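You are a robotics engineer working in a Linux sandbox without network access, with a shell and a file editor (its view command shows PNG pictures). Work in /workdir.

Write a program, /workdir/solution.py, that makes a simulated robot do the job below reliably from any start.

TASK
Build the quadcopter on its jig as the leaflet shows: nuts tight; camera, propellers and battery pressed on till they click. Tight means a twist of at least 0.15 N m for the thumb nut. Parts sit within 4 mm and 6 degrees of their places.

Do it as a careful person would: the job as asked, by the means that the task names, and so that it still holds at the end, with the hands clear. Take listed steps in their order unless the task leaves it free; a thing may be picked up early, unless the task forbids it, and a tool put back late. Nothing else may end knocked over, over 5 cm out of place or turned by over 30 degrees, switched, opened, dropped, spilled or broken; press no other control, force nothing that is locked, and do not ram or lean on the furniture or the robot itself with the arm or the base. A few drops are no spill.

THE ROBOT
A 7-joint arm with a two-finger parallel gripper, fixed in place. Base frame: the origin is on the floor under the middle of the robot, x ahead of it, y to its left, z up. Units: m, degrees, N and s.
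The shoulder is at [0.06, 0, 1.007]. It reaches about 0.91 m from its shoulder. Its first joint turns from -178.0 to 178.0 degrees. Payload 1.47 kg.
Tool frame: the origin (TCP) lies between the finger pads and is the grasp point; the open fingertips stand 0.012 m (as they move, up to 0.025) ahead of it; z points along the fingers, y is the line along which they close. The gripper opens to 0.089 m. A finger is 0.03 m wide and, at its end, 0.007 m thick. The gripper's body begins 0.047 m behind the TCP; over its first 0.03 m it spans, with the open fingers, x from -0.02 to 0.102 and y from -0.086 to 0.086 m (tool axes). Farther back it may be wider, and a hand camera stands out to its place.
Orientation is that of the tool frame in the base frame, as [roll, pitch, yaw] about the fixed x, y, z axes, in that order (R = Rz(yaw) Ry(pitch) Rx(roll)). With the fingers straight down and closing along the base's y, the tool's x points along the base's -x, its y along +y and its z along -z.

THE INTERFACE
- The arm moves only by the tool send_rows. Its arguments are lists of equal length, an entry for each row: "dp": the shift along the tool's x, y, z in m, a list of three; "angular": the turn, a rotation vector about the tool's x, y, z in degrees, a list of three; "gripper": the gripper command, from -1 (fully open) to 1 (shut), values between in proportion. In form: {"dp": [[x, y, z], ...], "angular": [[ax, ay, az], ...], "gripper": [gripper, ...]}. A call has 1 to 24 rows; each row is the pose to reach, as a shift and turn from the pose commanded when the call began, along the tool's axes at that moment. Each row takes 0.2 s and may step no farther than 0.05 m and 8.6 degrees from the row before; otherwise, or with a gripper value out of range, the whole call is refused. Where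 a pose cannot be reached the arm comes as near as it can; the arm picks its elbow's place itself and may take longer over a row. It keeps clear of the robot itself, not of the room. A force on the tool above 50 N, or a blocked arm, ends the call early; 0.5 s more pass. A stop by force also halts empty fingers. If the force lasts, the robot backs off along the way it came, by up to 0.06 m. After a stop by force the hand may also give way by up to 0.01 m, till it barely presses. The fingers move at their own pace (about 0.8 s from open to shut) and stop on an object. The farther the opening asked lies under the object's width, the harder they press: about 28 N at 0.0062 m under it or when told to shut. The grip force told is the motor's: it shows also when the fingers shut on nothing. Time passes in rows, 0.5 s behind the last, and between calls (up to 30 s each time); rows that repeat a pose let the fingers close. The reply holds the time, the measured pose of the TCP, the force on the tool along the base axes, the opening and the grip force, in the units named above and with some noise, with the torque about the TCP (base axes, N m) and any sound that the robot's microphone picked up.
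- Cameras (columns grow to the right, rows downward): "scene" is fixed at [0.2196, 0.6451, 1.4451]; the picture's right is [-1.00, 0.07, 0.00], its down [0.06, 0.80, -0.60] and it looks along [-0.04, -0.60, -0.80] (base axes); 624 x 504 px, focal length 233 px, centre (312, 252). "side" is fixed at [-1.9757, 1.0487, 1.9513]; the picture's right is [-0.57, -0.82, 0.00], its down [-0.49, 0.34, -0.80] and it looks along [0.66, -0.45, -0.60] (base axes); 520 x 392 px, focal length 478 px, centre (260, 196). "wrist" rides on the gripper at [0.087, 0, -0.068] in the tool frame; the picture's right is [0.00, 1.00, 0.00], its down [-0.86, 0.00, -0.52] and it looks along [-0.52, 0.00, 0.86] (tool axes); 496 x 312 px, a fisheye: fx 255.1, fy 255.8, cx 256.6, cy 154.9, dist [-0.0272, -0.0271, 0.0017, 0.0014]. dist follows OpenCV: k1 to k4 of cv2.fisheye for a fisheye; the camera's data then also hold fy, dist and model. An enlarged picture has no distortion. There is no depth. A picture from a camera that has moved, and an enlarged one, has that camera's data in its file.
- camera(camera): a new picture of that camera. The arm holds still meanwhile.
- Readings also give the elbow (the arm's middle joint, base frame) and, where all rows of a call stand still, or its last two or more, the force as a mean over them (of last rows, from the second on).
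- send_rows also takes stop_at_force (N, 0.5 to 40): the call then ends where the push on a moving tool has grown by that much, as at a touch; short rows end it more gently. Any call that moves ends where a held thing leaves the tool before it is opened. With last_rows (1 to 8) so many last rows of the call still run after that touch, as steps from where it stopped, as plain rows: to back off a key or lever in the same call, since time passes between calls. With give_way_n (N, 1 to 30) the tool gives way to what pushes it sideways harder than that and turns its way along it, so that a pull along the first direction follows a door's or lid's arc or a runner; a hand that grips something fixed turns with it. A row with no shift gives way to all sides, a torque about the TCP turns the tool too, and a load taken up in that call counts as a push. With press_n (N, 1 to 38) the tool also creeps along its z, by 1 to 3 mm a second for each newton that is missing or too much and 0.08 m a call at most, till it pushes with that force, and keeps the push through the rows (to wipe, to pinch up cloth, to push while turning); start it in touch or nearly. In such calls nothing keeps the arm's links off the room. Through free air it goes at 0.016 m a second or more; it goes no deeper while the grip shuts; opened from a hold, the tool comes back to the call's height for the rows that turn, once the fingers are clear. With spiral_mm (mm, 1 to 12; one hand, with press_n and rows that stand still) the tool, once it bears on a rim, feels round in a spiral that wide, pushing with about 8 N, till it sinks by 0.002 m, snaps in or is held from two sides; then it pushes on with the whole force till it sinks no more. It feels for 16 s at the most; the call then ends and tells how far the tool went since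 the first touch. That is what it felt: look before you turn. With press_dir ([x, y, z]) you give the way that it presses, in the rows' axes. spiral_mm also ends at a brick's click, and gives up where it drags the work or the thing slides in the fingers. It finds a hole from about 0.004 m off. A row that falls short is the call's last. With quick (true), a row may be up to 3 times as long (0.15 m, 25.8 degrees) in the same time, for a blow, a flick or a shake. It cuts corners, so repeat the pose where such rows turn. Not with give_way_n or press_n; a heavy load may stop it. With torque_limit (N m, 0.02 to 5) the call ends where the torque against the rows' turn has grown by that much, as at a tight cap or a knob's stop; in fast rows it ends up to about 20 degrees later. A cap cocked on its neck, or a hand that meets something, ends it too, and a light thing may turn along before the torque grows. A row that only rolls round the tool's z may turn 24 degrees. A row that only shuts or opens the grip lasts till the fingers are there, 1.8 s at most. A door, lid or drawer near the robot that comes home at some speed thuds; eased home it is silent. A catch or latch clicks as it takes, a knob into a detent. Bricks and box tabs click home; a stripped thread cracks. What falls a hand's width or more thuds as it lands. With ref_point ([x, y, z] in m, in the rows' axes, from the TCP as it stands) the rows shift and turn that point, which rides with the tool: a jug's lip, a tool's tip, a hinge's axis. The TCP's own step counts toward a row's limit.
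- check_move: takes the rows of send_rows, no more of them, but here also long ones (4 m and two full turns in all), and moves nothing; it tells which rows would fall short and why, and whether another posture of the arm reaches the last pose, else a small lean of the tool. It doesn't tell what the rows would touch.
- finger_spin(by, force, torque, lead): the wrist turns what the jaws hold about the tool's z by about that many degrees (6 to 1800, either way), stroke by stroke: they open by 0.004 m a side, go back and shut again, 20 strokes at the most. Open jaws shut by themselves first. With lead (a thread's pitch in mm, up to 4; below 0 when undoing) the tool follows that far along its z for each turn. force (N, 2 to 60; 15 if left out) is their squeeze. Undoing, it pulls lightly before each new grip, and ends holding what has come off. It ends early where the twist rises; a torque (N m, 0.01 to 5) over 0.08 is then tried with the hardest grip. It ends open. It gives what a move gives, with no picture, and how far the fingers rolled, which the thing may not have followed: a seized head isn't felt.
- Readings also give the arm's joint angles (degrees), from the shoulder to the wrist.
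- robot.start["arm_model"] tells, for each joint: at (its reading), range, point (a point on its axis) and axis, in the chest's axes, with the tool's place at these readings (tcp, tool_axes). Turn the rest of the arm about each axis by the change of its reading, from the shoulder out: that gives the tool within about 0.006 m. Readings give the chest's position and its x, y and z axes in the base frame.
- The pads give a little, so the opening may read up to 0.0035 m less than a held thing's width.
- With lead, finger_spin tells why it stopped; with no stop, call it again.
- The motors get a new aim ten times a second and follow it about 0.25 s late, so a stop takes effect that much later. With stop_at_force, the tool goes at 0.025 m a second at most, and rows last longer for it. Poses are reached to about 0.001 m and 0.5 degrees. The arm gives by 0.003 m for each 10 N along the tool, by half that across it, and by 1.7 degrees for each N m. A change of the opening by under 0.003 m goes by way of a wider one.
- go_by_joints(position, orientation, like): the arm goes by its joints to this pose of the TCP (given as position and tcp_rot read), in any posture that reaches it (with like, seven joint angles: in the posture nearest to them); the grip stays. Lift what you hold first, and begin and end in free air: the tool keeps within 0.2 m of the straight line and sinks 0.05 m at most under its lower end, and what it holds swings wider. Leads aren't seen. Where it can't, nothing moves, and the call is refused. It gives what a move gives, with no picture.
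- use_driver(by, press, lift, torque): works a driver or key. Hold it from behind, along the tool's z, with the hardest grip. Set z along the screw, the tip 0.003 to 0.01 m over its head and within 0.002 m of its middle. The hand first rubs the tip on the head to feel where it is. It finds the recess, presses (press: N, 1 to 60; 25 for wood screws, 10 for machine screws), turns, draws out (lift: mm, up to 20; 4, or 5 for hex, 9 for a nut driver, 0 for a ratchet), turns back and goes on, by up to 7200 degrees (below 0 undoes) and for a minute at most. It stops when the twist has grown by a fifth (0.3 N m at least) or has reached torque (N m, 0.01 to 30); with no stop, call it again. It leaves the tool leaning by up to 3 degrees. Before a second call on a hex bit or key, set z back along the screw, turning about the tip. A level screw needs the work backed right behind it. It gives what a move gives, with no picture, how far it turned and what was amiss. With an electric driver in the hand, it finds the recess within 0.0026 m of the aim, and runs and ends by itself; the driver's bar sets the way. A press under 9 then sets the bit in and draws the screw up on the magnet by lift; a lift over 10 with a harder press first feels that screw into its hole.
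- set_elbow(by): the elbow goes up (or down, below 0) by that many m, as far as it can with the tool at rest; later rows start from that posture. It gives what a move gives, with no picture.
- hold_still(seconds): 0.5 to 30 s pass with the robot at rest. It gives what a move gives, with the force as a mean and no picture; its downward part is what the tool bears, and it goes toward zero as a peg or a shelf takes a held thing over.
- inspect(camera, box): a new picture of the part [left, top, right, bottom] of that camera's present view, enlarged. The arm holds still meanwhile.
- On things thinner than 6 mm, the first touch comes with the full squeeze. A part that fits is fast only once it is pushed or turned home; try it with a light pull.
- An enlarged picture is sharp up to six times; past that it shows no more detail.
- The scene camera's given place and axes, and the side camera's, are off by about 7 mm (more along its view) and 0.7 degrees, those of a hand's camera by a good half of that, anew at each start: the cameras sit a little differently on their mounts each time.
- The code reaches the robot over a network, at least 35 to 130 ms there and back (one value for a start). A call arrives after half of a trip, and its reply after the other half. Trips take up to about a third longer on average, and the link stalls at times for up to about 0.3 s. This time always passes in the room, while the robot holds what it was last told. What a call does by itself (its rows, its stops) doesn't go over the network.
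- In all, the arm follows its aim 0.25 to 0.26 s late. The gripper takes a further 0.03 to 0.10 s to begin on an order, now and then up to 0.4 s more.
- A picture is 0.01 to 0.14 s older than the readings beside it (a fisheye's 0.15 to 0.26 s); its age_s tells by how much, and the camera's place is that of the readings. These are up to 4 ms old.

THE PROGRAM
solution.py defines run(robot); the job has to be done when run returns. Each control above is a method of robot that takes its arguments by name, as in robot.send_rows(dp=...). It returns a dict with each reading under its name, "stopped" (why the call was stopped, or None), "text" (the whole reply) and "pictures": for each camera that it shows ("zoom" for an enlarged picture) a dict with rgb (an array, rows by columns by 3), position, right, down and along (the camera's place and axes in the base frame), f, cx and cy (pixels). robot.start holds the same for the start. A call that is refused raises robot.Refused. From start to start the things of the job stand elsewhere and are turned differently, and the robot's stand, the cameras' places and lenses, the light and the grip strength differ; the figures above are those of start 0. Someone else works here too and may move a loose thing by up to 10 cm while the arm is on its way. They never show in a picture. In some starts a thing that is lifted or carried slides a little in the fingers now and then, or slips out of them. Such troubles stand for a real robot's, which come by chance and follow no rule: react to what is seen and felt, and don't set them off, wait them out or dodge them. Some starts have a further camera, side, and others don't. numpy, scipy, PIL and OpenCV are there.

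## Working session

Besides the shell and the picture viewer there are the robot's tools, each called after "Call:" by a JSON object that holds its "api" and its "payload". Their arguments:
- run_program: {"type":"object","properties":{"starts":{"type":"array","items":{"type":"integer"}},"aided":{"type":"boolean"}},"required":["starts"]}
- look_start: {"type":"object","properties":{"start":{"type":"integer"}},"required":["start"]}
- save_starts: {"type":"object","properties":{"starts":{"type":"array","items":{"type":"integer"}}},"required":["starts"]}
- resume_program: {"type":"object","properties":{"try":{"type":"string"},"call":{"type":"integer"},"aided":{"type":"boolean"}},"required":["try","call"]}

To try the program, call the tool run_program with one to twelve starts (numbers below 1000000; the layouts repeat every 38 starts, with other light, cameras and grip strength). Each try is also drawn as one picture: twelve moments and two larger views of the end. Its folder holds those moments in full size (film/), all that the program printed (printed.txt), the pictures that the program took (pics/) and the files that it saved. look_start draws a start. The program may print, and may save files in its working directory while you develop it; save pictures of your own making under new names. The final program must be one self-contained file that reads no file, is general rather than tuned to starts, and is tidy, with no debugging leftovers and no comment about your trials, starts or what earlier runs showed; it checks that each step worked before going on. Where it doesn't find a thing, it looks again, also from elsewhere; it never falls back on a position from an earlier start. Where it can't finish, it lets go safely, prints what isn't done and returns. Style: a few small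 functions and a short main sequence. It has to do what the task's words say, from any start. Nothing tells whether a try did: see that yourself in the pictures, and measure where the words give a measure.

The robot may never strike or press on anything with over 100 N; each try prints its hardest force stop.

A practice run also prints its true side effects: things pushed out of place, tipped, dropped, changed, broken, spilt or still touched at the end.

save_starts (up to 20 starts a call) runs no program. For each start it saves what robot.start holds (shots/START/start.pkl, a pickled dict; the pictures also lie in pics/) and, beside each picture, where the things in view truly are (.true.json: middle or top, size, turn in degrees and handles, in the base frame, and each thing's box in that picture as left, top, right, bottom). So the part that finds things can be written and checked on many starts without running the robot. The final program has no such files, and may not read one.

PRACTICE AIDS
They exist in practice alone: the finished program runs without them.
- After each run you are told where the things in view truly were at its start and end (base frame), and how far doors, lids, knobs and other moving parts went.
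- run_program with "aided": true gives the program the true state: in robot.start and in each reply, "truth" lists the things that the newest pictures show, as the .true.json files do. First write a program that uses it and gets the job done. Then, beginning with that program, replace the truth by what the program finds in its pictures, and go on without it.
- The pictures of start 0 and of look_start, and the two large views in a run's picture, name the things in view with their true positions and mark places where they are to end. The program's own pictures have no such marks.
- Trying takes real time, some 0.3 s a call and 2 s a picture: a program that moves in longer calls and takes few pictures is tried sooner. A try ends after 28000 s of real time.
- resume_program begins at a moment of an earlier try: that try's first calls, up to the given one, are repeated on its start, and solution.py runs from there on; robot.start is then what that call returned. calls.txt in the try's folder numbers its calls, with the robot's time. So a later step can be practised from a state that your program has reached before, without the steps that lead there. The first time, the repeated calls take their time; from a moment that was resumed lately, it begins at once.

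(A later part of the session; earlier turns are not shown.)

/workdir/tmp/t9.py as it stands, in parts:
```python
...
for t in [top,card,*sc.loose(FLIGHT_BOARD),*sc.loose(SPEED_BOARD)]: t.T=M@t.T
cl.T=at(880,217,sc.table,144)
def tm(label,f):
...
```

```bash
cd /workdir; cat src/f_grips.py src/e_bench.py
```

```text
# ---------------------------------------------------------------- choosing a grip

PITCHES = (0, *[s * p for p in (6, 12, 20, 28, 36, 45, 55, 68, 80, 90, 112, 126, 132, 145, 156) for s in SIGNS])
ROLLS = (0, -7, 7, -15, 15, -25, 25)
PLAY = 4.0

# The tool's pose and the faces' in the part's frame, those faces, the part's goal, and how far above it the fingers let go.
Grip = namedtuple("Grip", "G frame faces goal drop merit")


def hand_gap(room, poses, width):
    """How far the hand stays over the room, with its fingers shut on this width or opened a little wider."""
    points = np.vstack([finger_points(width), finger_points(width + 2 * PLAY)])
    return np.minimum(room.near.gap(poses, points), room.wide.gap(poses, BODY_POINTS) - 4)


def ease(poses):
    """What it costs the arm to take these tool poses; infinite where it cannot."""
    fine, stretch, roll = posture(poses)
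    cost = (np.maximum(np.abs(stretch - 415) - 185, 0) + np.maximum(np.abs(roll) - 150, 0)) / 100 + tilt_of(poses @ FLIP) / 120
    return np.where(fine & (np.abs(roll) < 169) & (poses[..., 2, 2] < -0.4), cost, np.inf)


def hold_on(faces, local):
    """How firmly the pads hold two faces, for tool poses in their frame; far below zero if they miss."""
    x, z = np.meshgrid(np.linspace(-0.5, 0.5, int(faces.length / 2) + 2) * faces.length,
                       np.linspace(-0.5, 0.5, int(faces.height / 1.5) + 2) * faces.height)
    merits = []
    for side in SIGNS:
        spots = carry(inv(local), np.column_stack([x.ravel(), np.full(x.size, side * faces.width / 2), z.ravel()]))
        inside = np.minimum(tip_reach(faces.width) - spots[..., 2], 15 - np.abs(spots[..., 0]))
        bite, area = inside.max(1), np.clip(inside - 0.5, 0, 1).mean(1) * faces.length * faces.height
        merits.append(np.where(bite > 1.9, 0.5 * np.log(np.clip(bite, 1, 7)) + 0.1 * np.log(np.clip(area, 1, 40)), -9))
    return np.minimum(*merits)


@functools.cache
def grip_table(kind, faces):
    """Tool poses on two faces, as deep as the part's own shape allows: the faces' frames, the poses in them, merits."""
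    sides = (0, -5, 5, -9, 9, -12.5, 12.5) if faces.length < 10 else (0,)
    heading, pitch, roll, side = np.array(list(itertools.product(faces.headings, PITCHES, ROLLS, sides)), float).T
    frames = pose(faces.middle, np.outer(heading, UP)) @ pose(turn=(faces.tip, 0, 0))
    depth = min(faces.height / 2 + faces.past, 11) - tip_reach(faces.width)
    local = (FLIP @ pose(turn=np.outer(pitch, (0, 1, 0))) @ pose(turn=np.outer(roll, (1, 0, 0)))
             @ pose(np.outer(side, (1, 0, 0)) + UP * depth))
    back = np.zeros(len(local), np.float32)
    for chunk in np.array_split(np.arange(len(local)), len(local) // 500 + 1):
        x, y, z = np.moveaxis(carry(inv(frames[chunk] @ local[chunk]), kind.shape.skin), -1, 0)
        slack = 0.8 + np.abs(np.sin(np.radians(roll[chunk, None]))) * faces.height / 2
        fingers = (np.abs(x) < 17) & (np.abs(y) > faces.width / 2 + slack) & (np.abs(y) < faces.width / 2 + PLAY + 13)
        limits = np.where(fingers, tip_reach(faces.width) + 1, np.where((np.abs(x) < 26) & (np.abs(y) < 64), -43, -70))
        back[chunk] = np.maximum((limits - z).max(1), 0)
    local = local @ pose(-np.outer(back, UP))
    merit = faces.merit - np.abs(pitch) / 100 - np.abs(roll) / 30 - np.abs(side) / 30
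    usable = hold_on(faces, local) > 0
    return frames[usable], local[usable], merit[usable]


def backed_off(local, tools, room, width, spare=0.0):
    """The grips drawn back along the fingers till the hand is free of the room, and the gaps that are left."""
    for _ in range(2):
        back = np.clip(-hand_gap(room, tools, width) - spare, 0, 30) / -tools[:, 2, 2]
        local, tools = local @ pose(-np.outer(back, UP)), tools @ pose(-np.outer(back, UP))
    return local, hand_gap(room, tools, width)


def suits(step, G):
    """Which tool poses, in the part's frame, can do this step: level ones, in line with what has to be pushed."""
    spot, within = step.near
    upright = G[..., 2, 2] < {"screw": -0.999, "click": -0.92, None: -0.5}[step.fix]
    return upright & (np.abs(G[..., 2, 1]) < 0.01) & (np.linalg.norm(carry(G, (0, 0, 20))[..., :2] - (spot, 0), axis=-1) < within)


def best_grip_on(faces, thing, goals, costs, room, step):
    """The best grip on these faces that takes the thing to one of the goals."""
    frames, local, merit = grip_table(thing.kind, faces)
    missed = sum((np.abs(frames[:, :3, 1] @ M[:3, 1]) > 0.85) * (math.dist(faces.middle, M[:3, 3]) < 12)
                 for M in inv(thing.T) @ np.reshape(thing.misses, (-1, 4, 4)))
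    merit = merit - ease(thing.T @ frames @ local) - missed ** 2 / 2 + RANDOM.random(len(merit)) * max(thing.tries - 1, 0) / 5
    keep, most = np.flatnonzero(np.isfinite(merit) & (step is None or suits(step, frames @ local))), step.drop if step else 1
    keep = keep[np.argsort(-merit[keep])[:3000]]
    if not len(keep):
        return None
    frames, local, merit = frames[keep], local[keep], merit[keep]
    local, gap = backed_off(local, thing.T @ frames @ local, room, faces.width)
    hold = np.where(gap > -0.5, hold_on(faces, local), -9)
    keep = np.flatnonzero(hold > 0)
    pairs = (merit + hold)[keep, None] - costs - ease(goals @ (frames @ local)[keep, None])
    order = np.argsort(-pairs.ravel())[:min(np.isfinite(pairs).sum(), 6000)]
    for start in range(0, len(order), 600):
        k, goal = np.unravel_index(order[start:start + 600], pairs.shape)
        rest, k = pairs[k, goal] - hold[keep[k]], keep[k]
        final, gap = backed_off(local[k], goals[goal] @ frames[k] @ local[k], room, faces.width, most)
        drop, firm = np.maximum(-gap, 0), hold_on(faces, final)
        tools = thing.T @ frames[k] @ final
        free = np.min([hand_gap(room, tools @ at(z=-back), faces.width) for back in (0, 8, 20)], 0) > -0.5
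        total = np.where(free & (drop < most + 0.5) & (firm > 0), rest + firm - drop / 25, -np.inf)
        best = np.argmax(total)
        if np.isfinite(total[best]):
            frame = frames[k[best]]
            return Grip(frame @ final[best], frame, faces, goals[goal[best]], min(drop[best], most), total[best])
    return None


def best_of(grips):
    return max(filter(None, grips), key=lambda grip: grip.merit, default=None)


def best_grip(thing, goals, costs, room, step=None):
    return best_of(best_grip_on(faces, thing, goals, costs, room, step) for faces in thing.kind.faces)


def ways_to_lie(thing):
    """Sets of poses over the origin in which the thing may be let go, the best set first: upright, on a side that
    brings it nearer to upright, stood up so that it topples onto its underside, or as it lies. The steady ones may
    also have a lean from which the thing rights itself."""
    kind, tilt = thing.kind, tilt_of(thing.T)
    leans = pose(turn=[*[(s * kind.rights * share, 0, 0) for s in SIGNS for share in (0.6, 1)],
                       *[(0, s * min(kind.rights, 15), 0) for s in SIGNS]])
    steady = [np.eye(4), *[R for R in kind.rests if 60 < tilt_of(R) < tilt - 30], thing.T]
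    sets = [ways for rest in steady for ways in (rest[None], leans @ rest)]
    if tilt > 130:
        sets.insert(-2, pose(turn=[(0, s * angle, 0) for angle in (66, 75) for s in SIGNS]))
    for ways in sets:
        lowest = carry(ways, kind.shape.corners)[..., 2].min(1)
        yield shifted(ways, -carry(ways, kind.shape.middle) * [1, 1, 0] - np.outer(lowest, UP))


def footprint(thing, way):
    """Points all over the ground that the thing covers when it lies this way."""
    rim = carry(way, thing.shape.skin) * [1, 1, 0]
    points = np.vstack([rim * share for share in (1, 0.7, 0.4, 0.1)])
    return points[np.unique(np.round(points / (2 + thing.shape.radius / 10)), axis=0, return_index=True)[1]]


def parking_places(thing, scene, ways, count=24):
    """Poses for the thing to lie in these ways, and what each costs: the least on free, level places within easy reach,
    more where it is cramped, and the most on top of the cards' pins and blocks."""
    relief, others = scene.relief(thing), scene.bare.with_things([t for t in scene.loose() if t is not thing])
    near, high, low = relief.widened(6), relief.widened(13), Relief(relief.frame, cv2.erode(relief.heights, np.ones((11, 11))))
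    taken = Relief(relief.frame, others.widened(10).heights + scene.no_parking.heights + scene.clear.widened(25).heights
                   + (high.heights > 16.5) + (low.heights < -1))
    tops = Relief(relief.frame, np.where(near.heights > 8.5, near.heights, relief.heights))
    spots, _ = grid_points(relief.frame, GRID[1], 12)
    reach = np.linalg.norm((spots - SHOULDER)[:, :2], axis=1)
    spots = spots[(reach > 300) & (reach < 720) & (np.abs(carry(inv(scene.jig.T), spots)[:, 1]) < 380)
                  & (taken.under(spots) < scene.table + 0.5)]
    poses = (pose(spots)[:, None] @ pose(turn=np.outer(np.arange(0, 360, 30), UP))).reshape(-1, 4, 4)
    points = carry(poses, footprint(thing, ways[0]))
    free = taken.under(points).max(1) < scene.table + 0.5
    poses, points = poses[free], points[free]
    poses[:, 2, 3], tilt = tops.under(points).max(1), tilt_of(ways[0])
    spots, beside = poses[:, :3, 3], high.under(points).max(1)
    reach = np.linalg.norm((spots - SHOULDER)[:, :2], axis=1)
    costs = (np.abs(np.linalg.norm(spots - thing.middle, axis=1) - 150 * (thing.parked > 1)) / 1000
             + RANDOM.random(len(poses)) * 0.1 + np.maximum(scene.table + 125 - scene.elbow_room.under(spots), 0) / 70
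             + np.maximum(scene.table + 85 + min(tilt, 75) - scene.inland.under(spots), 0) / 60
             + np.abs(reach - 470 + tilt / 3) * (1 + tilt / 45) / 1000 + np.maximum(reach - 630, 0) / 50
             + 0.3 * (relief.widened(24).under(points).max(1) > spots[:, 2] + 7)
             + (beside - low.under(points).min(1) > 1) + 0.3 * (beside > scene.table + 8.5) + (spots[:, 2] > scene.table + 8.5))
    best = np.argsort(costs)[:count]
    return (poses[best, None] @ ways).reshape(-1, 4, 4), (costs[best, None] + tilt_of(ways) / 35).ravel()


def parking_grip(thing, scene, *without):
    """The best grip that takes the thing to a parking place, were these other things not there.
    A round thing that lies upside down may be tipped up toward any side."""
    room = scene.room(thing, *without)
    spins = thing.kind.twins[:6 if tilt_of(thing.T) > 150 else 1]
    for ways in ways_to_lie(thing):
        goals, costs = parking_places(thing, scene, ways)
        grip = best_of(best_grip(thing, goals @ spin, costs, room) for spin in spins)
        if grip:
            return grip
    return None


def best_shove(thing, scene, count=6000):
    """A pose beside the thing for the shut fingers, and their way from there that shoves it over free ground, at best
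    toward easier reach and through its middle; None without one."""
    room, crowded, tips = scene.room(thing), scene.room(), finger_points(0)
    ways = pose(turn=np.outer(RANDOM.uniform(0, 360, count), UP))[:, :3, 0]
    aims = thing.middle + (thing.skin - thing.middle)[RANDOM.integers(len(thing.skin), size=count)] * RANDOM.random((count, 1))
    starts = aims - ways * RANDOM.uniform(18, 70, (count, 1))
    tools = pointing_down(RANDOM.uniform(0, 360, count),
                          RANDOM.uniform(0, 56, (count, 1)) * unit(np.cross(starts - SHOULDER, UP)))
    tools = shifted(tools, starts - tools[:, :3, 2] * tip_reach(0))
    costs = (ease(tools) + ease(shifted(tools, 66 * ways)) + np.abs(np.cross(aims - thing.middle, ways)[:, 2]) / 15
             + np.abs(np.linalg.norm((thing.middle + 50 * ways - SHOULDER)[:, :2], axis=1) - 470) / 50)
    for k in np.argsort(costs)[:np.isfinite(costs).sum()]:
        steps = np.outer(range(0, 67, 11), ways[k])
        if (room.near.gap(pose(steps[2:]) @ thing.T, thing.shape.skin).min() < -2.5
                or scene.clear.under(thing.middle + steps[-1]) > scene.table + 1):
            continue
        path = pose(steps) @ tools[k]
        path = shifted(path, (1.2 - room.near.gap(path, tips).min()) * UP)
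        if (crowded.near.gap(path[2], tips) < -1.2 and hand_gap(crowded, path[0], 0) > -1
                and hand_gap(room, path, 0).min() > -1 and np.isfinite(ease(path)).all()):
            return path[0], steps[-1]
    return None


# ---------------------------------------------------------------- what lies on the bench

LEVEL = (20, 20, 20, 0.01, 0.01, 20)
FLAT = (20, 20, 0.3, 0.01, 0.01, 20)
SEATED = (2, 2, 0.8, 0.1, 0.1, 3)
FREE = (5, 5, 3, 8, 8, 20)
CLEAR_FIT, FAIR_FIT, POOR_FIT = 0.77, 0.64, 0.52
GRID = at(-520, -800), (900, 1400)


def on_plane(view, pixels, height):
    rays = view.rays(pixels)
    return view.eye + rays * ((height - view.eye[2]) / np.minimum(rays[:, 2], -0.05))[:, None]


def grid_points(frame, size, step):
    x, y = np.mgrid[0:size[0]:step, 0:size[1]:step]
    return carry(frame, np.column_stack([x.ravel(), y.ravel(), np.zeros(x.size)])), x.shape


def find_jig(view):
    """The jig's likeliest pose in one picture of the bench, and its score."""
    planes = view.unexplained([])
    pixels = key_pixels(JIG, planes, 1000)
    if len(pixels) < 20:
        return None, 0

    def anywhere_below_the_shoulder(spots):
        return SHOULDER[2] - RANDOM.uniform(220, 320, len(spots))

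    poses = [T for _, T in best_guesses(JIG, view, planes, pixels, anywhere_below_the_shoulder, 40000)]
    poses += [T @ at(16, 0, 0, 180) for T in poses]
    score = functools.partial(likeness, JIG.shape, view=view, planes=planes)
    return max((climb(score, T, JIG.shape.middle, view.eye, 5, (4, 0, 0, 0.6), 14) for T in poses), key=lambda r: r[1])


def find_cards(views, jig):
    """The cards that lie on both sides of the jig: their rectangles best part tan from bench top."""
    best = {}
    for yaw in range(-15, 16, 3):
        frame = jig @ at(z=-2, yaw=yaw) @ at(-350, -550)
        points, size = grid_points(frame, (700, 1100), 3)
        tan, count = np.zeros((2, len(points)), np.float32)
        for view in views:
            cells, shown = view.cells(view.project(points)), view.shows(points)
            tan += shown * (view.planes[COLOURS.index("tan")][cells] / 255 - view.planes[COLOURS.index("table")][cells] / 255)
            count += shown
        for kind, side in itertools.product(CARDS, SIGNS):
            inside = np.pad(np.ones(((kind.shape.high - kind.shape.low)[:2] / 3).round().astype(int), np.float32), 5)
            template = (2 * inside - 1) * (1 - cv2.erode(inside, np.ones((15, 15))))
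            fits = cv2.matchTemplate((tan / np.maximum(count, 1)).reshape(size), template, cv2.TM_CCORR)
            fits *= side * np.linspace(-1, 1, fits.shape[1]) > 0
            x, y = 3 * (np.unravel_index(fits.argmax(), fits.shape) + (np.array(template.shape) - 1) / 2)
            found = fits.max() / np.abs(template).sum(), kind, frame @ at(x, y, -6)
            best[kind, side] = max(best.get((kind, side), found), found, key=lambda b: b[0])
    pair = max(([best[key] for key in zip(CARDS, sides)] for sides in (SIGNS, SIGNS[::-1])), key=lambda p: p[0][0] + p[1][0])
< truncated lines 261-277 >
...ectedComponentsWithStats(bare.reshape(size).astype(np.uint8))
    return np.isin(labels, 1 + np.flatnonzero(stats[1:, 4] > 300)), tan.reshape(size) > 0, covered.reshape(size)


def surroundings(views, jig, things):
    """The bench top, a wall just past its edges but for the front one, and all else that stands on it, as a relief."""
    frame = jig @ at(z=-8) @ GRID[0]
    bare, tan, covered = table_mask(views, frame, things)
    outline = cv2.approxPolyDP(cv2.convexHull(cv2.findNonZero(bare.astype(np.uint8))), 2, True)
    top = cv2.fillConvexPoly(np.zeros(bare.shape, np.uint8), outline, 1) > 0
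    strange = cv2.morphologyEx((top & ~bare & ~covered).astype(np.uint8), cv2.MORPH_OPEN, np.ones((4, 4)))
    upright = cv2.morphologyEx(strange, cv2.MORPH_OPEN, cv2.getStructuringElement(cv2.MORPH_ELLIPSE, (45, 45)))
    upright = cv2.dilate(upright, np.ones((35, 35))) * strange
    foreign = cv2.morphologyEx((tan & ~covered).astype(np.uint8), cv2.MORPH_OPEN, np.ones((7, 7)))
    foreign = cv2.morphologyEx(foreign, cv2.MORPH_CLOSE, np.ones((21, 21))) * strange
    heights = 30 * strange + 10 * foreign + np.minimum(5 * np.cumsum(upright[::-1], 0)[::-1], 290) * upright
    last = np.flatnonzero(top.sum(1) > 0.8 * top.sum(1).max())[-1] - 20
    front = (np.arange(len(top))[:, None] > last) & top[last]
    skirting = cv2.dilate(top.astype(np.uint8), np.ones((15, 15))) > 0
    heights = np.where(top, heights, np.where(front | skirting, -200, 1500)).astype(np.float32)
    return Relief(frame, cv2.resize(heights, GRID[1][::-1], interpolation=cv2.INTER_NEAREST))


def print_shown(T, views):
    """Above zero if the views show print on top of a battery in this pose, and below zero if they show that face blank."""
    spots, size = grid_points(T @ at(-20, -11, 24), (40, 22), 0.5)
    total = 0
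    for view in views:
        facing = unit(view.eye - spots.mean(0)) @ T[:3, 2]
        if facing > 0.2 and view.shows(spots).mean() > 0.95:
            rgb = view.rgb[view.cells(view.project(spots))].reshape(*size, 3).astype(np.float32)
            detail = cv2.GaussianBlur(rgb[..., 0], (0, 0), 1) - cv2.GaussianBlur(rgb[..., 0], (0, 0), 5)
            total += facing * min(np.percentile(np.abs(detail), 70) / (rgb.mean() + 10) - 0.04, 0.04)
    return total


class Scene:
    """The fixtures and parts that have been found, and the room around them."""

    def __init__(self, jig, views):
        self.jig = Thing(JIG, jig, loose=False)
        self.things = [self.jig, *find_cards(views, jig)]
        self.table = jig[2, 3] - 8
        self.chart(views)

    def chart(self, views):
        self.backdrop = surroundings(views, self.jig.T, self.things)
        standing = self.backdrop.heights > 35
        self.clear = Relief(self.backdrop.frame, cv2.erode(standing.astype(np.float32), np.ones((21, 21))) * 999
                            + (cv2.dilate(self.backdrop.heights, np.ones((41, 41))) < -100) * np.float32(999))
        self.elbow_room = Relief(self.backdrop.frame,
                                 cv2.distanceTransform(np.uint8(self.backdrop.heights < 120), cv2.DIST_L2, 5))
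        self.inland = Relief(self.backdrop.frame, cv2.distanceTransform(np.uint8(self.backdrop.heights > -100), cv2.DIST_L2, 5))
        self.bare = Relief(self.backdrop.frame, np.zeros_like(self.backdrop.heights))
        self.reserve()

    def reserve(self):
        """Chart where the quadcopter will stand, with room for the fingers, and where no part is to be parked."""
        self.finished = [Thing(step.kind, self.jig.T @ ON_JIG @ step.seat, loose=False) for step in STEPS]
        self.workplace = self.bare.with_things(self.finished).widened(18)
        self.no_parking = self.workplace.widened(16)

    def loose(self, kind=None):
        return [t for t in self.things if t.loose and kind in (None, t.kind)]

    def missing(self, kind):
        return sum(step.kind is kind for step in STEPS) - sum(t.kind is kind for t in self.things)

    def relief(self, *without):
        return self.backdrop.with_things([t for t in self.things if t not in without])

    def ground(self):
        """What a loose part can lie on, without the pins and a little short of the edges."""
        ground = self.bare.with_things([t for t in self.things if not t.loose])
        return Relief(ground.frame, cv2.erode(ground.heights, np.ones((7, 7))))

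    def room(self, *without):
        return Room(self.relief(*without), carry(self.jig.T, (20, 0, -8)))

    def forget_clutter(self):
        """Drop the small unexplained spots from the chart: they are loose parts, or their shadows."""
        heights = self.backdrop.heights
        large = cv2.dilate((heights > 35).astype(np.uint8), np.ones((61, 61))) > 0
        heights[(heights == 30) & ~large] = 0

    def avoid(self, points):
        """Keep away from here when parking: something is there that has not been seen."""
        self.no_parking.heights[self.no_parking.cells(carry(self.no_parking.into, points))] = 999
        self.no_parking = self.no_parking.widened(2)

    def in_the_way(self):
        """The loose parts that lie where the quadcopter or the fingers around it will be, the highest first."""
        things = [t for t in self.loose() if self.workplace.under(t.skin).max() > self.table + 1]
        return sorted(things, key=lambda t: -t.skin[:, 2].mean())

    def neighbours(self, thing, within=40):
        """The other loose parts near this one, the nearest first."""
        gaps = {t: cKDTree(t.skin[:, :2]).query(thing.skin[:, :2])[0].min() for t in self.loose() if t is not thing}
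        return sorted((t for t in gaps if gaps[t] < within), key=gaps.get)

    def lying_on(self, thing):
        """A loose part that lies across this one, if there is any."""
        own = self.bare.with_things([thing]).heights
        for other in self.neighbours(thing, 8):
            theirs = self.bare.with_things([other]).heights
            both = (own > 0) & (theirs > 0)
            if both.sum() > 12 and np.median((theirs - own)[both]) > 0:
                return other
        return None

    def burden(self, thing):
        """How awkward the thing is to get at."""
        return (50 * bool(self.lying_on(thing)) + 10 * len(self.neighbours(thing, 12)) + tilt_of(thing.T)
                + 60 * thing.tries - 300 * (thing in self.in_the_way()))

    def right_way_up(self, thing, T, views):
        """The pose or the one turned over, going by a battery's print or by the sweep of a propeller's blades."""
        kind = thing.kind
        if kind.over is None:
            return T
        if kind is BATTERY:
            return max(T, T @ kind.over, key=lambda P: print_shown(P, views) + 0.002 * P[:3, 2] @ thing.T[:3, 2])
        fits = [refine(kind.shape, P, views, FREE, self.around(thing), reaches=(7, 5, 3, 2, 2)) for P in (T, T @ kind.over)]
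        return max(fits, key=lambda fit: fit[1] + 0.02 * fit[0][2, 2])[0]

    def confirm(self, thing, views, view):
        """Whether a last view from close by still shows the thing in its place; if so, it is measured with that view too."""
        T, found = refine(thing.shape, thing.T, [view], (1, 1, 1, 1, 1, 1), self.around(thing), reaches=(8, 5, 3))
        if found < 0.35 or thing.kind.apart(T, thing.T) > 2.5:
            return False
        T, _ = refine(thing.shape, thing.T, [view, *views], FREE, self.around(thing), reaches=(5, 3, 2))
        thing.T = self.right_way_up(thing, T, [view, *views])
        return angle_between(thing.T, T) < 90

    def seated(self, thing, views, within=2.4):
        """Whether the views show the thing lying flat in the seat where it is thought to be; if so, it is measured there."""
        fit = functools.partial(refine, thing.shape, views=views, others=self.around(thing))
        T, found = fit(thing.T, spread=SEATED, reaches=[r for r in (28, 22, 16, 10, 7, 5, 3, 2) if r < 5 * within])
        rival = max(fit(shifted(thing.T, lift * UP), spread=FREE)[1] for lift in (0, 4))
        if found < max(0.45, rival - 0.12) or thing.kind.apart(T, thing.T) > within:
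            return False
        thing.T = shifted(T, (thing.T - T)[:3, 3] * UP)
        return True

    def around(self, thing):
        """What may hide a part of this thing."""
        return [(t.shape.solids, t.T) for t in self.things if t is not thing and t.kind not in CARDS
                and np.linalg.norm(t.middle - thing.middle) < t.shape.radius + thing.shape.radius + 20]

    def settle(self, thing, views, planes, ground, size):
        """Move the thing to where it fits the views best, and tell how well it fits there."""
        kind, points = thing.kind, thing.shape.skin[::max(len(thing.shape.skin) // 120, 1)]

        def looks(poses):
            return np.mean([likeness(kind.shape, poses, view, planes[view]) for view in views], 0)

        def odds(poses):
            gap = ground.gap(poses, points)
            sunk, afloat = np.clip(-gap - 1, 0, 6), np.maximum(gap - 1, 0)
            return -kind.unrest(poses) - (0.035 if len(views) > 1 else 0.012) * sunk - 0.003 * afloat

        if size:
            thing.T, _ = climb(lambda T: looks(T) + odds(T), thing.T, kind.shape.middle, views[0].eye, size, (2, 3, 3, 2), 11)
        thing.T, found = refine(kind.shape, thing.T, views, FREE, self.around(thing))
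        if len(kind.twins) > 2 and 20 < tilt_of(thing.T) < 160:
            thing.T = thing.T @ at(yaw=bearing(thing.T[2]) - 90)
        fits = np.array([looks(thing.T[None])[0], found])
        fit = (np.sum(fits - 0.7 * np.maximum(fits - (0.85, 0.75), 0)) + odds(thing.T[None])[0]) / 1.6
        fit -= min(0.6 * np.mean(self.backdrop.under(thing.skin) > self.table + 35), 0.25)
        if len(views) == 1:
            sight = views[0].eye - thing.middle
            thing.T = shifted(thing.T, sight / sight[2] * np.clip(-ground.gap(thing.T, points) - 0.5, 0, 6))
        return fit

    @staticmethod
    def views_of(thing, views, least=0.0):
        """Up to three of the views that show the most of this thing."""
        shares = np.array([view.shows(thing.skin).mean() for view in views])
        ranks = shares - [0.02 * np.linalg.norm((thing.middle - view.eye)[:2]) / 100 for view in views]
        return [views[k] for k in np.argsort(-ranks)[:3] if shares[k] >= max(0.8 * shares.max(), least)]

    def search(self, kind, views, ground, least_area=25):
        """The likeliest thing of this kind in what the views leave unexplained, and how well it fits."""
        planes, guessed = {view: view.unexplained(self.things) for view in views}, []
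        vivid = {view: cv2.blur(planes[view][COLOURS.index(kind.key)], (25, 25)) + 12.0 for view in views}
        for view in views:
            scale = (view.eye[2] - self.table) / view.f
            pixels = key_pixels(kind, planes[view], kind.shape.radius / scale)
            spots = on_plane(view, pixels, self.table + 8)
            off = [(100 + np.linalg.norm((spots - v.eye)[:, :2], axis=1)) / vivid[v][v.cells(v.project(spots))]
                   + 999 * ~v.shows(spots) for v in views]
            screened = np.max([self.clear.under(on_plane(view, pixels, self.table + z)) for z in (8, 60, 120)], 0)
            pixels = pixels[(np.argmin(off, 0) == views.index(view)) & (screened < self.table + 1)]
            area = len(pixels) * scale ** 2
            if area > least_area:
                count = int(np.clip(area * 8, 4000, 30000))
                guessed += best_guesses(kind, view, planes[view], pixels, ground.under, count)
        best = None, 0
        for score, T in sorted(guessed, key=lambda g: -g[0])[:7]:
            if score > max(0.3, best[1] - 0.3):
                for other in kind.alike:
                    thing = Thing(kind, T @ other)
                    fit = self.settle(thing, self.views_of(thing, views), planes, ground, 3)
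                    best = max(best, (thing, fit), key=lambda b: b[1])
        return best

    def measure(self, thing, views, ground, afresh):
        """Fit a loose part to the views anew, or forget it if they show that it has gone."""
        self.things.remove(thing)
        planes = {view: view.unexplained(self.things) for view in views}
        trials = [Thing(thing.kind, thing.T) for _ in range(2)]
        fits = [(self.settle(t, views, planes, ground, size), t) for t, size in zip(trials, (0, 3))]
        if afresh:
            other, fit = self.search(thing.kind, views, ground)
            fits += [(fit - 0.002 * np.linalg.norm(other.middle - thing.middle), other)] if other else []
        fit, best = max(fits, key=lambda f: f[0])
        if fit > POOR_FIT:
            thing.T = self.right_way_up(thing, best.T, views)
            self.things.append(thing)

    def discover(self, kind, views, ground, bar):
        """Note one more thing of this kind if the views show it; with none missing, one out of view was moved here."""
        unseen = [t for t in self.loose(kind) if not self.views_of(t, views, 0.75)]
        if not self.missing(kind) and not (unseen and kind.key in HUES and bar == CLEAR_FIT):
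            return False
        thing, fit = self.search(kind, views, ground, 25 if self.missing(kind) else 70)
        if fit < bar:
            return False
        if not self.missing(kind):
            moved = min(unseen, key=lambda t: distance(t.T, thing.T))
            if np.linalg.norm(moved.middle - thing.middle) > 130 or self.no_parking.under(thing.middle) > self.table + 1:
                return False
            self.things.remove(moved)
        thing.T = self.right_way_up(thing, thing.T, self.views_of(thing, views))
        self.things.append(thing)
        return True

    def unmask(self, views, ground):
        """From above, a yellow motor looks like a nut: while such an arm is missing, try it in the place of each loose nut."""
        for nut in self.loose(NUT):
            seeing = self.views_of(nut, views, 0.75)
            if seeing and self.missing(ARMS["yellow"]):
                self.things.remove(nut)
                arm, fit = self.search(ARMS["yellow"], seeing, ground)
                self.things.append(arm if fit > 0.68 and math.dist(carry(arm.T, 14 * UP)[:2], nut.middle[:2]) < 12 else nut)

    def update(self, views, afresh=None, bars=(CLEAR_FIT, FAIR_FIT)):
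        """Measure the loose parts in these views, and look for further ones, the plain cases first."""
        ground = self.ground()
        for thing in sorted(self.loose(), key=lambda t: t is afresh) if views else ():
            seeing = self.views_of(thing, views, 0.5 if thing is afresh else 0.75)
            if seeing:
                self.measure(thing, seeing, ground, thing is afresh)
        for bar in bars if views else ():
            for kind in SEARCH_ORDER:
                if self.discover(kind, views, ground, bar):
                    self.discover(kind, views, ground, bar)
            self.unmask(views, ground)
```

```bash
cd /workdir; cat src/b_parts.py; cat tmp/t1.py tmp/lib.py tmp/t8.py
```

```text
# ---------------------------------------------------------------- the kit (x to the front, z up from a part's underside)

SIGNS = (-1, 1)
CORNERS = list(itertools.product(SIGNS, SIGNS))
ALL_ROUND = range(0, 360, 15)
ACROSS, ALONG = (0, 180), (90, 270)

# Two opposite faces: their middle, the headings they run along, their distance, length and height,
# how much they are liked for a grip, how far past them the fingertips may reach, and how they are tipped over.
Faces = namedtuple("Faces", "middle headings width length height merit past tip", defaults=[0, 4, 0])


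class Kind:
    """A sort of thing: its shape, the colour it is found by, where it may be held, how many turns leave it the same,
    how else it may lie, how unsteadily, the colour of its base, from what lean it rights itself, which other
    poses look much the same, and which turns it over within the same outline."""

    def __init__(self, name, solids, key, faces=(), turns=1, rests=(), loose=1.0, ground=None, rights=20, alike=(), over=None):
        self.name, self.shape, self.key, self.faces, self.over = name, Shape(solids), key, faces, over
        self.loose, self.ground, self.rights, self.alike = loose, ground, rights, [np.eye(4), *alike]
        self.rests = [np.eye(4)] * max(2 * len(rests), 1) + [pose(turn=turn) for turn in rests]
        self.twins = pose(turn=np.outer(np.arange(turns) * 360 / turns, UP))

    def unrest(self, poses):
        """A small penalty for leaning away from the ways in which the thing lies by itself."""
        ups = np.array([R[2, :3] for R in self.rests])
        if len(self.twins) > 2:
            off = np.abs(np.arccos(np.clip(poses[:, 2, 2:3], -1, 1)) - np.arccos(ups[:, 2]))
        else:
            off = np.arccos(np.clip(poses[:, 2, :3] @ ups.T, -1, 1))
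        return (0.07 * off + 0.3 * np.maximum(off - 0.45, 0) + 0.02 * (1 - ups[:, 2])).min(1)

    def apart(self, A, B):
        """How far the points of the thing lie apart in two poses, on average."""
        points = self.shape.skin[::5]
        return np.linalg.norm(carry(A @ self.twins, points) - carry(B, points), axis=2).mean(1).min()


class Thing:
    def __init__(self, kind, T, loose=True):
        self.kind, self.shape, self.T, self.loose = kind, kind.shape, T, loose
        self.parked = self.tries = 0
        self.misses = []  # the frames of the faces that the fingers have failed to take it by, where it lies

    @property
    def middle(self):
        return carry(self.T, self.shape.middle)

    @property
    def skin(self):
        return carry(self.T, self.shape.skin)


def wall(colour, x, y, yaw, length, thickness, z0, z1, lead):
    """A guide wall whose inner face stands at x, y and has a lead-in at its top."""
    section = (0, z0), (thickness, z0), (thickness, z1), (lead, z1), (0, z1 - 1.3 * lead)
    return Solid(colour, carry(at(x, y, 0, yaw), [(u, s * length / 2, z) for s in SIGNS for u, z in section]))


def board(name, colour, extras):
    solids = [block(colour, 0, 0, 41, 41, 3.2, 4.8, r=3), *extras,
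              *[block("any", 0, 18 * s, 16, 5, 4.8, 8) for s in SIGNS],
              *[disc("brass", 15.25 * a, 15.25 * b, 7.5, 0, 8) for a, b in CORNERS],
              *[hole(15.25 * a, 15.25 * b, 4.5, 8) for a, b in CORNERS]]
    return Kind(name, solids, colour, [Faces((0, 0, 4.5), ACROSS, 41, 34, 3)], loose=0.5,
                alike=[at(yaw=yaw) for yaw in (90, 180, 270)])


def motor_arm(colour):
    solids = [block("black", -50.2, 0, 80.5, 14, 0, 6, r=2), disc("black", 0, 0, 27.6, 0, 6),
              disc("steel", 0, 0, 22, 6, 9.4), disc(colour, 0, 0, 24, 9.4, 20.1, bevel=0.8),
              disc("steel", 0, 0, 4, 22, 30, bevel=0.8), block("white", -47.5, 0, 5, 8, 6, 8.5),
              hole(-84.5, 0, 4.3, 6), hole(-66.5, 0, 4.3, 6)]
    faces = [Faces((x, 0, 3), ACROSS, 14, 40, 6, (-60 - x) / 100) for x in (-33, -46, -60)]
    faces += [Faces((0, 0, 14.5), ALL_ROUND, 24, 2, 10, -0.3)]
    return Kind(f"{colour} motor arm", solids, colour, faces, rests=[(95, 0, 0), (-95, 0, 0)], rights=34)


def propeller(colour, pitch):
    outline = (5, 2.5), (10, 4.8), (16, 6.6), (23, 7.5), (30, 7.1), (37, 6.3), (43, 5.3), (48, 2.4)
    blade = carry(pose((0, 0, 4.4), (pitch, 0, 0)), [(x, a * y, b / 2) for x, y in outline for a, b in CORNERS])
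    blade[:, 1] += math.copysign(2.6, pitch) * (blade[:, 0] / 48) ** 1.5
    solids = [disc(colour, 0, 0, 13.9, 0, 8.3), hole(0, 0, 5.4, 8.3),
              Solid(colour, blade), Solid(colour, blade * [-1, -1, 1])]
    faces = [Faces((0, 0, 4.3), ACROSS, 14, 2, 8.6, past=-1.8), *[Faces((24 * s, 0, 2.4), ACROSS, 14, 2, 2, -1.2) for s in SIGNS],
             *[Faces((0, 0, 4.2), ACROSS, 8.3, 12, 12, -0.5, -3, 90 * s) for s in SIGNS]]
    return Kind(f"{colour} propeller", solids, colour, faces, turns=2, rests=[(90, 0, 0), (-90, 0, 0), (180, 0, 0)], rights=45,
                over=at(z=8.3, yaw=math.copysign(5.2, pitch)) @ FLIP)


JIG = Kind("jig", [
    block("grey", 6, 0, 195, 195, -8, 0, bevel=0.5), block("blue", 11, 0, 122, 40, 0, 9.5),
    patch("yellow", [(88, 15.6), (88, -15.6), (101.8, 0)], 0),
    wall("blue", 80.4, 0, 0, 24, 4, 0, 14.7, 1.5), wall("blue", -58.4, 0, 180, 24, 4, 0, 14.7, 1.5),
    *[wall("blue", 8 + 58 * a, 29.4 * b, 90 * b, 10, 4, 0, 14.7, 1.5) for a, b in CORNERS],
    *[disc("blue", 66 * a, 76 * b, 22, 0, 12.5, bevel=0.4) for a, b in CORNERS]], "blue", loose=0, ground="grey")
CARDS = [
    Kind("arm card", [
        block("tan", 0, 0, 270, 255, 0, 6),
        *[disc("black", x, 65 * s, 3.3, 6, 14) for x in (-100, -35) for s in SIGNS],
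        *[block("black", x, 65 * s + y, 10, width, 6, 15.5) for x in (40, 105) for s in SIGNS
          for y, width in ((-22, 6), (38, 20))]], "tan", loose=0),
    Kind("plate card", [
        block("tan", 0, 0, 309, 247, 0, 6),
        *[disc("black", 125, y, 4, 6, 15) for y in (-95, -45, 15, 75)],
        *[block("black", x, y, 8, width, 6, 15.3) for x in (-107, -43) for y, width in ((-89.5, 40), (-3.5, 28), (77, 26))],
        *[block("tan", 52, y, 21, 21, 6, 15.3) for y in (-92, -20)]], "tan", loose=0)]

BOTTOM = Kind("bottom plate", [
    block("black", 11, 0, 138, 58, 0, 3, r=7.5),
    *[disc("steel", x * a, y * b, 3, 3, 8.6, bevel=0.6) for x, y in ((12, 11), (23.55, 24.8)) for a, b in CORNERS],
    *[disc("steel", 44 * s, 0, 5, 3, 49, bevel=1) for s in SIGNS],
    *[wall("orange", 68, 9.9 * s, 90 * s, 18, 2.7, 3, 10.8, 1) for s in SIGNS],
    *[wall("orange", 68 + 10.2 * s, 0, 90 - 90 * s, 18, 1.7, 3, 7.8, 0.8) for s in SIGNS]], "orange",
    [*[Faces((x, 0, 1.5), ACROSS, 58, 40, 3, -abs(x - 11) / 100) for x in (11, -8, 32)],
     Faces((44, 0, 31), ALL_ROUND, 5, 2, 34, -0.5), Faces((-44, 0, 31), ALL_ROUND, 5, 2, 34, -0.8)])
CLAMP = Kind("clamp plate", [
    block("grey", 0, 0, 108, 44, 0, 3, r=5.2), *[hole(44 * s, 0, 5.6, 3) for s in SIGNS],
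    *[disc("steel", 15.25 * a, 15.25 * b, 3, 3, 21.8, bevel=1) for a, b in CORNERS]], "grey",
    [*[Faces((x, 0, 1.5), ACROSS, 44, 40, 3, -abs(x) / 100) for x in (0, -18, 18, -34, 34)],
     *[Faces((15.25 * s, 0, 12), ACROSS, 33.5, 2, 16, -0.6) for s in SIGNS],
     *[Faces((0, 15.25 * s, 12), ALONG, 33.5, 2, 16, -0.6) for s in SIGNS]], turns=2)
TOP = Kind("top plate", [
    block("black", 0, 0, 116, 42, 0, 3, r=7.2), *[hole(44 * s, 0, 5.7, 3) for s in SIGNS],
    *[wall("orange", 0, 15.35 * s, 90 * s, 36, 3.1, 3, 9, 1.2) for s in SIGNS],
    *[wall("orange", 27.35 * s, 0, 90 - 90 * s, 20, 3.1, 3, 6.5, 1) for s in SIGNS]], "orange",
    [Faces((0, 0, 1.5), ACROSS, 42, 40, 3), Faces((0, 0, 6), ACROSS, 37, 36, 6, -0.3)], turns=2)
SPEED_BOARD = board("speed controller", "green", [
    disc("navy", 0, 0, 7, 0, 13.7).moved(pose((-19.8, 0, 4.8), (0, -90, 0))),
    *[block("black", 9 * a, 6 * b, 5.7, 4.5, 4.8, 5.7) for a in (-1, 0, 1) for b in (-1.5, -0.5, 0.5, 1.5)]])
FLIGHT_BOARD = board("flight controller", "purple", [
    block("black", -4, 0, 12.2, 12.2, 4.8, 5.8), block("steel", 6, 0, 4, 4, 4.8, 4.85),
    patch("steel", [(7.8, 6.3), (7.8, -6.3), (16.2, 0)], 4.8)])
ARMS = {colour: motor_arm(colour) for colour in ("yellow", "red")}
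PROPELLERS = {"yellow": propeller("yellow", -22), "red": propeller("red", 22)}
CAMERA = Kind("camera", [
    block("white", 0, 0, 18, 19, 0, 19.8, r=1.3, under=0.75),
    disc("black", 0, 0, 12.4, 8, 18, bevel=0.75).moved(pose((0, 0, 12.9), (0, 90, 0)))], "white",
    [Faces((0, 0, 10), ACROSS, 19, 16, 18), Faces((4.5, 0, 12.6), ALONG, 27, 8, 9, -0.6)],
    rests=[(90, 0, 0), (-90, 0, 0), (180, 0, 0), (0, -90, 0)],
    alike=[at(z=10) @ pose(turn=(angle, 0, 0)) @ at(z=-10) for angle in (90, 180, 270)])
SLEEVE = Kind("sleeve", [disc("teal", 0, 0, 11.6, 0, 23.8), hole(0, 0, 6.5, 23.8)], "teal",
              [Faces((0, 0, 12), ALL_ROUND, 12, 2, 23)], turns=12, rests=[(90, 0, 0)], rights=8)
NUT = Kind("thumb nut", [
    disc("gold", 0, 0, 13.2, 0, 4.6), disc("gold", 0, 0, 23.8, 4.6, 13), hole(0, 0, 5.7, 13), hole(0, 0, 7.2, -0.02)], "gold",
    [Faces((0, 0, 8.6), ALL_ROUND, 24, 2, 8.6, past=-2)], turns=12, rests=[(50, 0, 0), (90, 0, 0), (180, 0, 0)],
    rights=16, alike=[at(z=17.2) @ FLIP])
BATTERY = Kind("battery", [
    block("blue", 0, 0, 54, 29.7, 1.3, 23.7, r=2.6, bevel=1.7, under=0.2), block("blue", 0, 0, 44, 20, 0, 1.3)], "blue",
    [Faces((0, 0, 12), ACROSS, 30, 48, 20), Faces((0, 0, 12), ALONG, 54, 26, 20, -0.3)], turns=2,
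    rests=[(90, 0, 0), (-90, 0, 0), (0, 90, 0), (0, -90, 0), (180, 0, 0)], over=at(z=24) @ FLIP)

# The leaflet's steps: a part's seat on the bottom plate, the step whose part carries it, how far it is guided there,
# from how high it may slide home by itself, how high it may stand before it is made fast, how that is done,
# and how near to which spot on its length the fingers have to hold it.
Step = namedtuple("Step", "kind seat host guided drop snug fix near", defaults=[None, (0, 99)])
ON_JIG = at(z=9.5)
MOTORS = [(colour, at(66.3 * a, 75.8 * b, 3, math.degrees(math.atan2(13.8 * b, 11.55 * a))))
          for colour, a, b in (("yellow", -1, -1), ("red", -1, 1), ("red", 1, -1), ("yellow", 1, 1))]
STEPS = [Step(BOTTOM, at(), None, 5.2, 0, 2.8),
         *[Step(ARMS[colour], seat, 0, 5.6, 0, 3.3, near=(-60, 20)) for colour, seat in MOTORS],
         Step(CLAMP, at(z=9), 0, 40, 4, 9),
         Step(SPEED_BOARD, at(z=12), 5, 19, 3, 6),
         Step(FLIGHT_BOARD, at(z=20), 5, 11, 3, 5),
         Step(CAMERA, at(68, 0, 3), 0, 7.8, 0, 3.5, "click", (0, 7)),
         *[Step(SLEEVE, at(44 * s, 0, 12), 0, 37, 12, 16) for s in SIGNS],
         Step(TOP, at(z=36), 0, 13, 3, 5),
         *[Step(NUT, at(44 * s, 0, 39), 0, 10, 0, 7, "screw", (0, 1.5)) for s in SIGNS],
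         *[Step(PROPELLERS[colour], seat @ at(z=22), 1 + k, 8, 0, 5, "click", (0, 7)) for k, (colour, seat) in enumerate(MOTORS)],
         Step(BATTERY, at(z=39), 11, 6, 0, 3, "click", (0, 7))]
FRAME, STACK = 5, 14  # how many steps there are up to the last arm, and up to the last nut
SEARCH_ORDER = [SPEED_BOARD, FLIGHT_BOARD, BOTTOM, TOP, BATTERY, SLEEVE, *PROPELLERS.values(), *ARMS.values(), NUT,
                CLAMP, CAMERA]
import sys,json; sys.path.insert(0,'/workdir/tmp')
from lib import *
def fview(run,n,sc):
    d=json.load(open(f'/workdir/runs/{run}/pics/{n}_zoom.json')); d['rgb']=cv2.imread(f'/workdir/runs/{run}/pics/{n}_zoom.png')[...,::-1].copy()
    T=camera_pose(d); return d,T
if __name__=='__main__':
    sc=state('029_start29','14'); m0=start(0)
    import glob
    nominal=None
    d=pk('029_start29',0) if os.path.exists('/workdir/runs/029_start29/p000.pkl') else pk('029_start29',3)
    print(d.keys())
    d2=pk('029_start29',100); corr=inv(camera_pose(d2['picture']))@d2['T']; print(ps(corr))
    ims=[]
    for n in (1625,1627,1630):
        p,T=fview('028_start29',n,sc); v=View(p,T@corr,sc.st['gains'])
        card=[t for t in sc.things if t.kind is CARDS[1]][0]
        im=v.rgb.copy()
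        for s in card.shape.solids:
            h=cv2.convexHull(v.project(s.corners,card.T).round().astype(np.int32)); cv2.polylines(im,[h],True,(0,255,0),1)
        ims.append(im)
    sheet(ims,3,size=520)
import pickle,sys,time,os
sys.path.insert(0,'/workdir/tmp')
from mk import sheet
for _f in ('a_geom','b_parts','c_arm','d_vision','e_bench','f_grips','g_hands','h_job'):
    if os.path.exists(f'/workdir/src/{_f}.py'): exec(compile(__import__('patches').patched(open(f'/workdir/src/{_f}.py').read()),_f,'exec'))
np.set_printoptions(precision=2,suppress=True,linewidth=150)
STARTS=(0,1,2,4,5,6,7,8,9,10,11)
def pics(s): return pickle.load(open(f'/workdir/runs/008_start{s}/log.pkl','rb'))
def start(s): return pickle.load(open(f'/workdir/shots/{s}/start.pkl','rb'))
def overlay(v,items,scale=1,gamma=.75):
    im=cv2.resize(v.rgb,None,fx=scale,fy=scale,interpolation=cv2.INTER_CUBIC); im=(255*(im/255.)**gamma).astype(np.uint8)
    for sh,T in items:
        k,out,ci,co=sh.outline(carry(inv(T),v.eye))
        for u,a,b in zip((v.project(sh.points[k],T)+.5)*scale-.5,ci,co):
            if abs(u).max()<5000: cv2.circle(im,(int(u[0]*16),int(u[1]*16)),6,(0,255,0) if a!=b else (255,0,255),-1,cv2.LINE_AA,4)
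    return im
PAL=np.array([(0,0,0),(90,120,150),(190,170,110),(30,30,30),(150,150,150),(255,255,255),(0,0,0),(0,0,80),(255,0,0),(255,120,0),(200,150,0),(0,0,0),(255,255,0),(0,200,0),(0,200,200),(0,60,255),(160,0,255)],np.uint8)
def classes(v):
    p=v.planes.astype(int).copy(); p[0]=60; p[6]=0; p[7]=0; p[11]=0; im=PAL[p.argmax(0)]; im[p.argmax(0)==0]=(255,150,255); return im
KINDS={k.name:k for k in [JIG,*CARDS,*SEARCH_ORDER]}
def rd(run): return run if '/' in run else '/workdir/runs/'+run
def pk(run,i): return pickle.load(open(f'{rd(run)}/p{i:03d}.pkl','rb'))
def view(run,i,holding=False):
    d=pk(run,i); p=dict(d['picture']); p['rgb']=cv2.imdecode(p['rgb'],1); v=View(p,d['T'].copy(),d['gains']); v.d=d; v.index=i
    v.in_front=[(finger_solids(d['opening']),d['tool'])]
    if not d['held']: v.hidden|=v.mask(*v.in_front[0])
    return v
def state(run,name='C',things=None):
    st=pickle.load(open(f'{rd(run)}/state{name}.pkl','rb')); sc=Scene.__new__(Scene); sc.things=[]
    for n,T,l,p in things or st['things']: t=Thing(KINDS[n],T,l); t.parked=p; sc.things.append(t)
    sc.jig=sc.things[0]; sc.table=sc.jig.T[2,3]-8; sc.backdrop=Relief(st['frame'],st['heights'].astype(np.float32)); sc.clear=Relief(st['frame'],st['clear'].astype(np.float32)); sc.bare=Relief(st['frame'],0*sc.clear.heights); sc.elbow_room=Relief(st['frame'],cv2.distanceTransform(np.uint8(sc.backdrop.heights<120),cv2.DIST_L2,5)); sc.inland=Relief(st['frame'],cv2.distanceTransform(np.uint8(sc.backdrop.heights>-100),cv2.DIST_L2,5)); sc.st=st; sc.reserve()
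    return sc
def ps(T): return '%s %s'%(T[:3,3].round(2),turn_of(T).round(1))
def gs(g):
    if not g: return 'None'
    h,l=heading_and_lean(g.G); pl=(pose(turn=(0,0,-h))@pose(l))[:3,3]
    return 'w%.0f m%.2f drop%.1f pitch%.0f roll%.0f tip%s'%(g.faces.width,g.merit,g.drop,pl[1],pl[0],carry(g.G,(0,0,tip_reach(g.faces.width))).round(1))
from t1 import *
ims=[]
for run in ('029_start28','029_start31','029_start29','029_start36'):
    scene=state(run,'05' if '36' not in run else '04'); thing=scene.loose(CLAMP)[0]
    relief, others = scene.relief(thing), scene.bare.with_things([t for t in scene.loose() if t is not thing])
    high, low = relief.widened(13), Relief(relief.frame, cv2.erode(relief.heights, np.ones((11, 11))))
    im=np.full(relief.heights.shape+(3,),255,np.uint8)
    im[scene.clear.widened(25).heights>.5]=(255,200,200); im[scene.no_parking.heights>.5]=(200,200,255); im[high.heights>8.5]=(200,200,200); im[others.widened(13).heights>.5]=(255,230,150); im[low.heights<-1]=(90,90,90)
    im[(relief.heights>1)&(im==255).all(2)]=(220,255,220); im[relief.heights>8.5]=(120,60,0); im[relief.heights>100]=(200,0,0)
    spots,size=grid_points(relief.frame,GRID[1],1); r=np.linalg.norm((spots-SHOULDER)[:,:2],axis=1).reshape(size); im[(abs(r-300)<1)|(abs(r-640)<1)]=(0,0,255)
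    goals,c=parking_places(thing,scene,next(ways_to_lie(thing)),150); print(run,len(goals))
    for G in goals[:30]:
        u=carry(relief.into@G,np.array([(-54,-22,0),(54,-22,0),(54,22,0),(-54,22,0.)]))[:,1::-1]; cv2.polylines(im,[u.round().astype(np.int32)],True,(0,160,0),1)
    ims.append(im[170:830,280:1330])
sheet([cv2.resize(i,None,fx=.75,fy=.75,interpolation=cv2.INTER_AREA) for i in ims],2)
```

```bash
cd /workdir/tmp; sed -i 's/cl.T=at(880,217,sc.table,144)/cl.T=at(880,217,sc.table,54)/' t9.py; timeout 500 python t10.py; timeout 300 python - <<'E'
exec(open('t9.py').read().split("# cards from tiles")[0])
E
```

```text
66 0 {'reach': np.int64(5013), 'blocked': 798, 'start': 87, 'nocontact': 91, 'hand': 5, 'ok': 6} [(array([-0.11, -0.99]), np.float64(8.9)), (array([-0.39, -0.92]), np.float64(8.9)), (array([-0.04, -1.  ]), np.float64(9.0))]
66 1 {'reach': np.int64(5012), 'blocked': 800, 'nocontact': 128, 'start': 42, 'ok': 12, 'hand': 6} [(array([-0.41, -0.91]), np.float64(8.3)), (array([-0.13, -0.99]), np.float64(8.5)), (array([-0.43, -0.9 ]), np.float64(8.6))]
33 0 {'reach': np.int64(4488), 'blocked': 644, 'start': 245, 'nocontact': 581, 'ok': 34, 'hand': 8} [(array([-0.29, -0.96]), np.float64(8.5)), (array([-0.06, -1.  ]), np.float64(8.5)), (array([-0.13, -0.99]), np.float64(8.6))]
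33 1 {'reach': np.int64(4538), 'blocked': 621, 'nocontact': 620, 'start': 165, 'ok': 45, 'hand': 11} [(array([-0.46, -0.89]), np.float64(8.2)), (array([-0.32, -0.95]), np.float64(8.3)), (array([ 0.27, -0.96]), np.float64(8.7))]
66 0 {'reach': np.int64(5021), 'blocked': 792, 'start': 101, 'nocontact': 76, 'ok': 9, 'hand': 1} [(array([-0.16, -0.99]), np.float64(8.3)), (array([-0.39, -0.92]), np.float64(8.7)), (array([-0.25, -0.97]), np.float64(8.7))]
66 1 {'reach': np.int64(4994), 'blocked': 832, 'start': 53, 'ok': 12, 'nocontact': 107, 'hand': 2} [(array([-0.45, -0.89]), np.float64(8.1)), (array([-0.36, -0.93]), np.float64(8.2)), (array([-0.22, -0.98]), np.float64(8.4))]
33 0 {'reach': np.int64(4495), 'blocked': 624, 'start': 355, 'ok': 58, 'nocontact': 465, 'hand': 3} [(array([ 0.09, -1.  ]), np.float64(8.5)), (array([ 0.01, -1.  ]), np.float64(8.5)), (array([ 0.47, -0.88]), np.float64(8.8))]
33 1 {'reach': np.int64(4539), 'blocked': 623, 'start': 163, 'ok': 87, 'nocontact': 579, 'hand': 9} [(array([-0.56, -0.83]), np.float64(8.1)), (array([-0.56, -0.83]), np.float64(8.1)), (array([-0.17, -0.99]), np.float64(8.3))]
[ 735.24 -422.97  255.87]
grip w34 m-3.12 drop0.1 pitch-45 roll12 tip[ 1.8  1.5 16. ][   8. -236.   -3.] 0.6s
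['top plate'] ['top plate']
grip wo top w34 m-3.07 drop0.1 pitch-45 roll12 tip[ 1.8  1.5 16. ][  20. -260.   -3.] 0.4s
top w37 m-1.19 drop0.0 pitch20 roll0 tip[-1.2  0.   9.2][  44. -236.   -3.] 0.4s
shove (array([-13., -65.,   0.]), (np.float64(-1.7171311123647126), array([ 15.06, -47.62,   0.  ]))) 0.1s
shove (array([-13., -65.,   0.]), (np.float64(19.124715283619036), array([ 16.3 , -50.72,   0.  ]))) 0.1s
shove (array([ -9., -65.,   0.]), (np.float64(5.83815413112626), array([ 10.12, -34.54,   0.  ]))) 0.1s
shove wo top (array([-20., -63.,   0.]), (np.float64(42.56213715872475), array([ 16.62, -52.33,   0.  ]))) 0.1s
shove wo top (array([ -8., -66.,   0.]), (np.float64(11.61453345337506), array([ 14.86, -48.45,   0.  ]))) 0.1s
shove wo top (array([ -1., -66.,   0.]), (np.float64(35.36654022622672), array([ 12.87, -39.43,   0.  ]))) 0.1s
```

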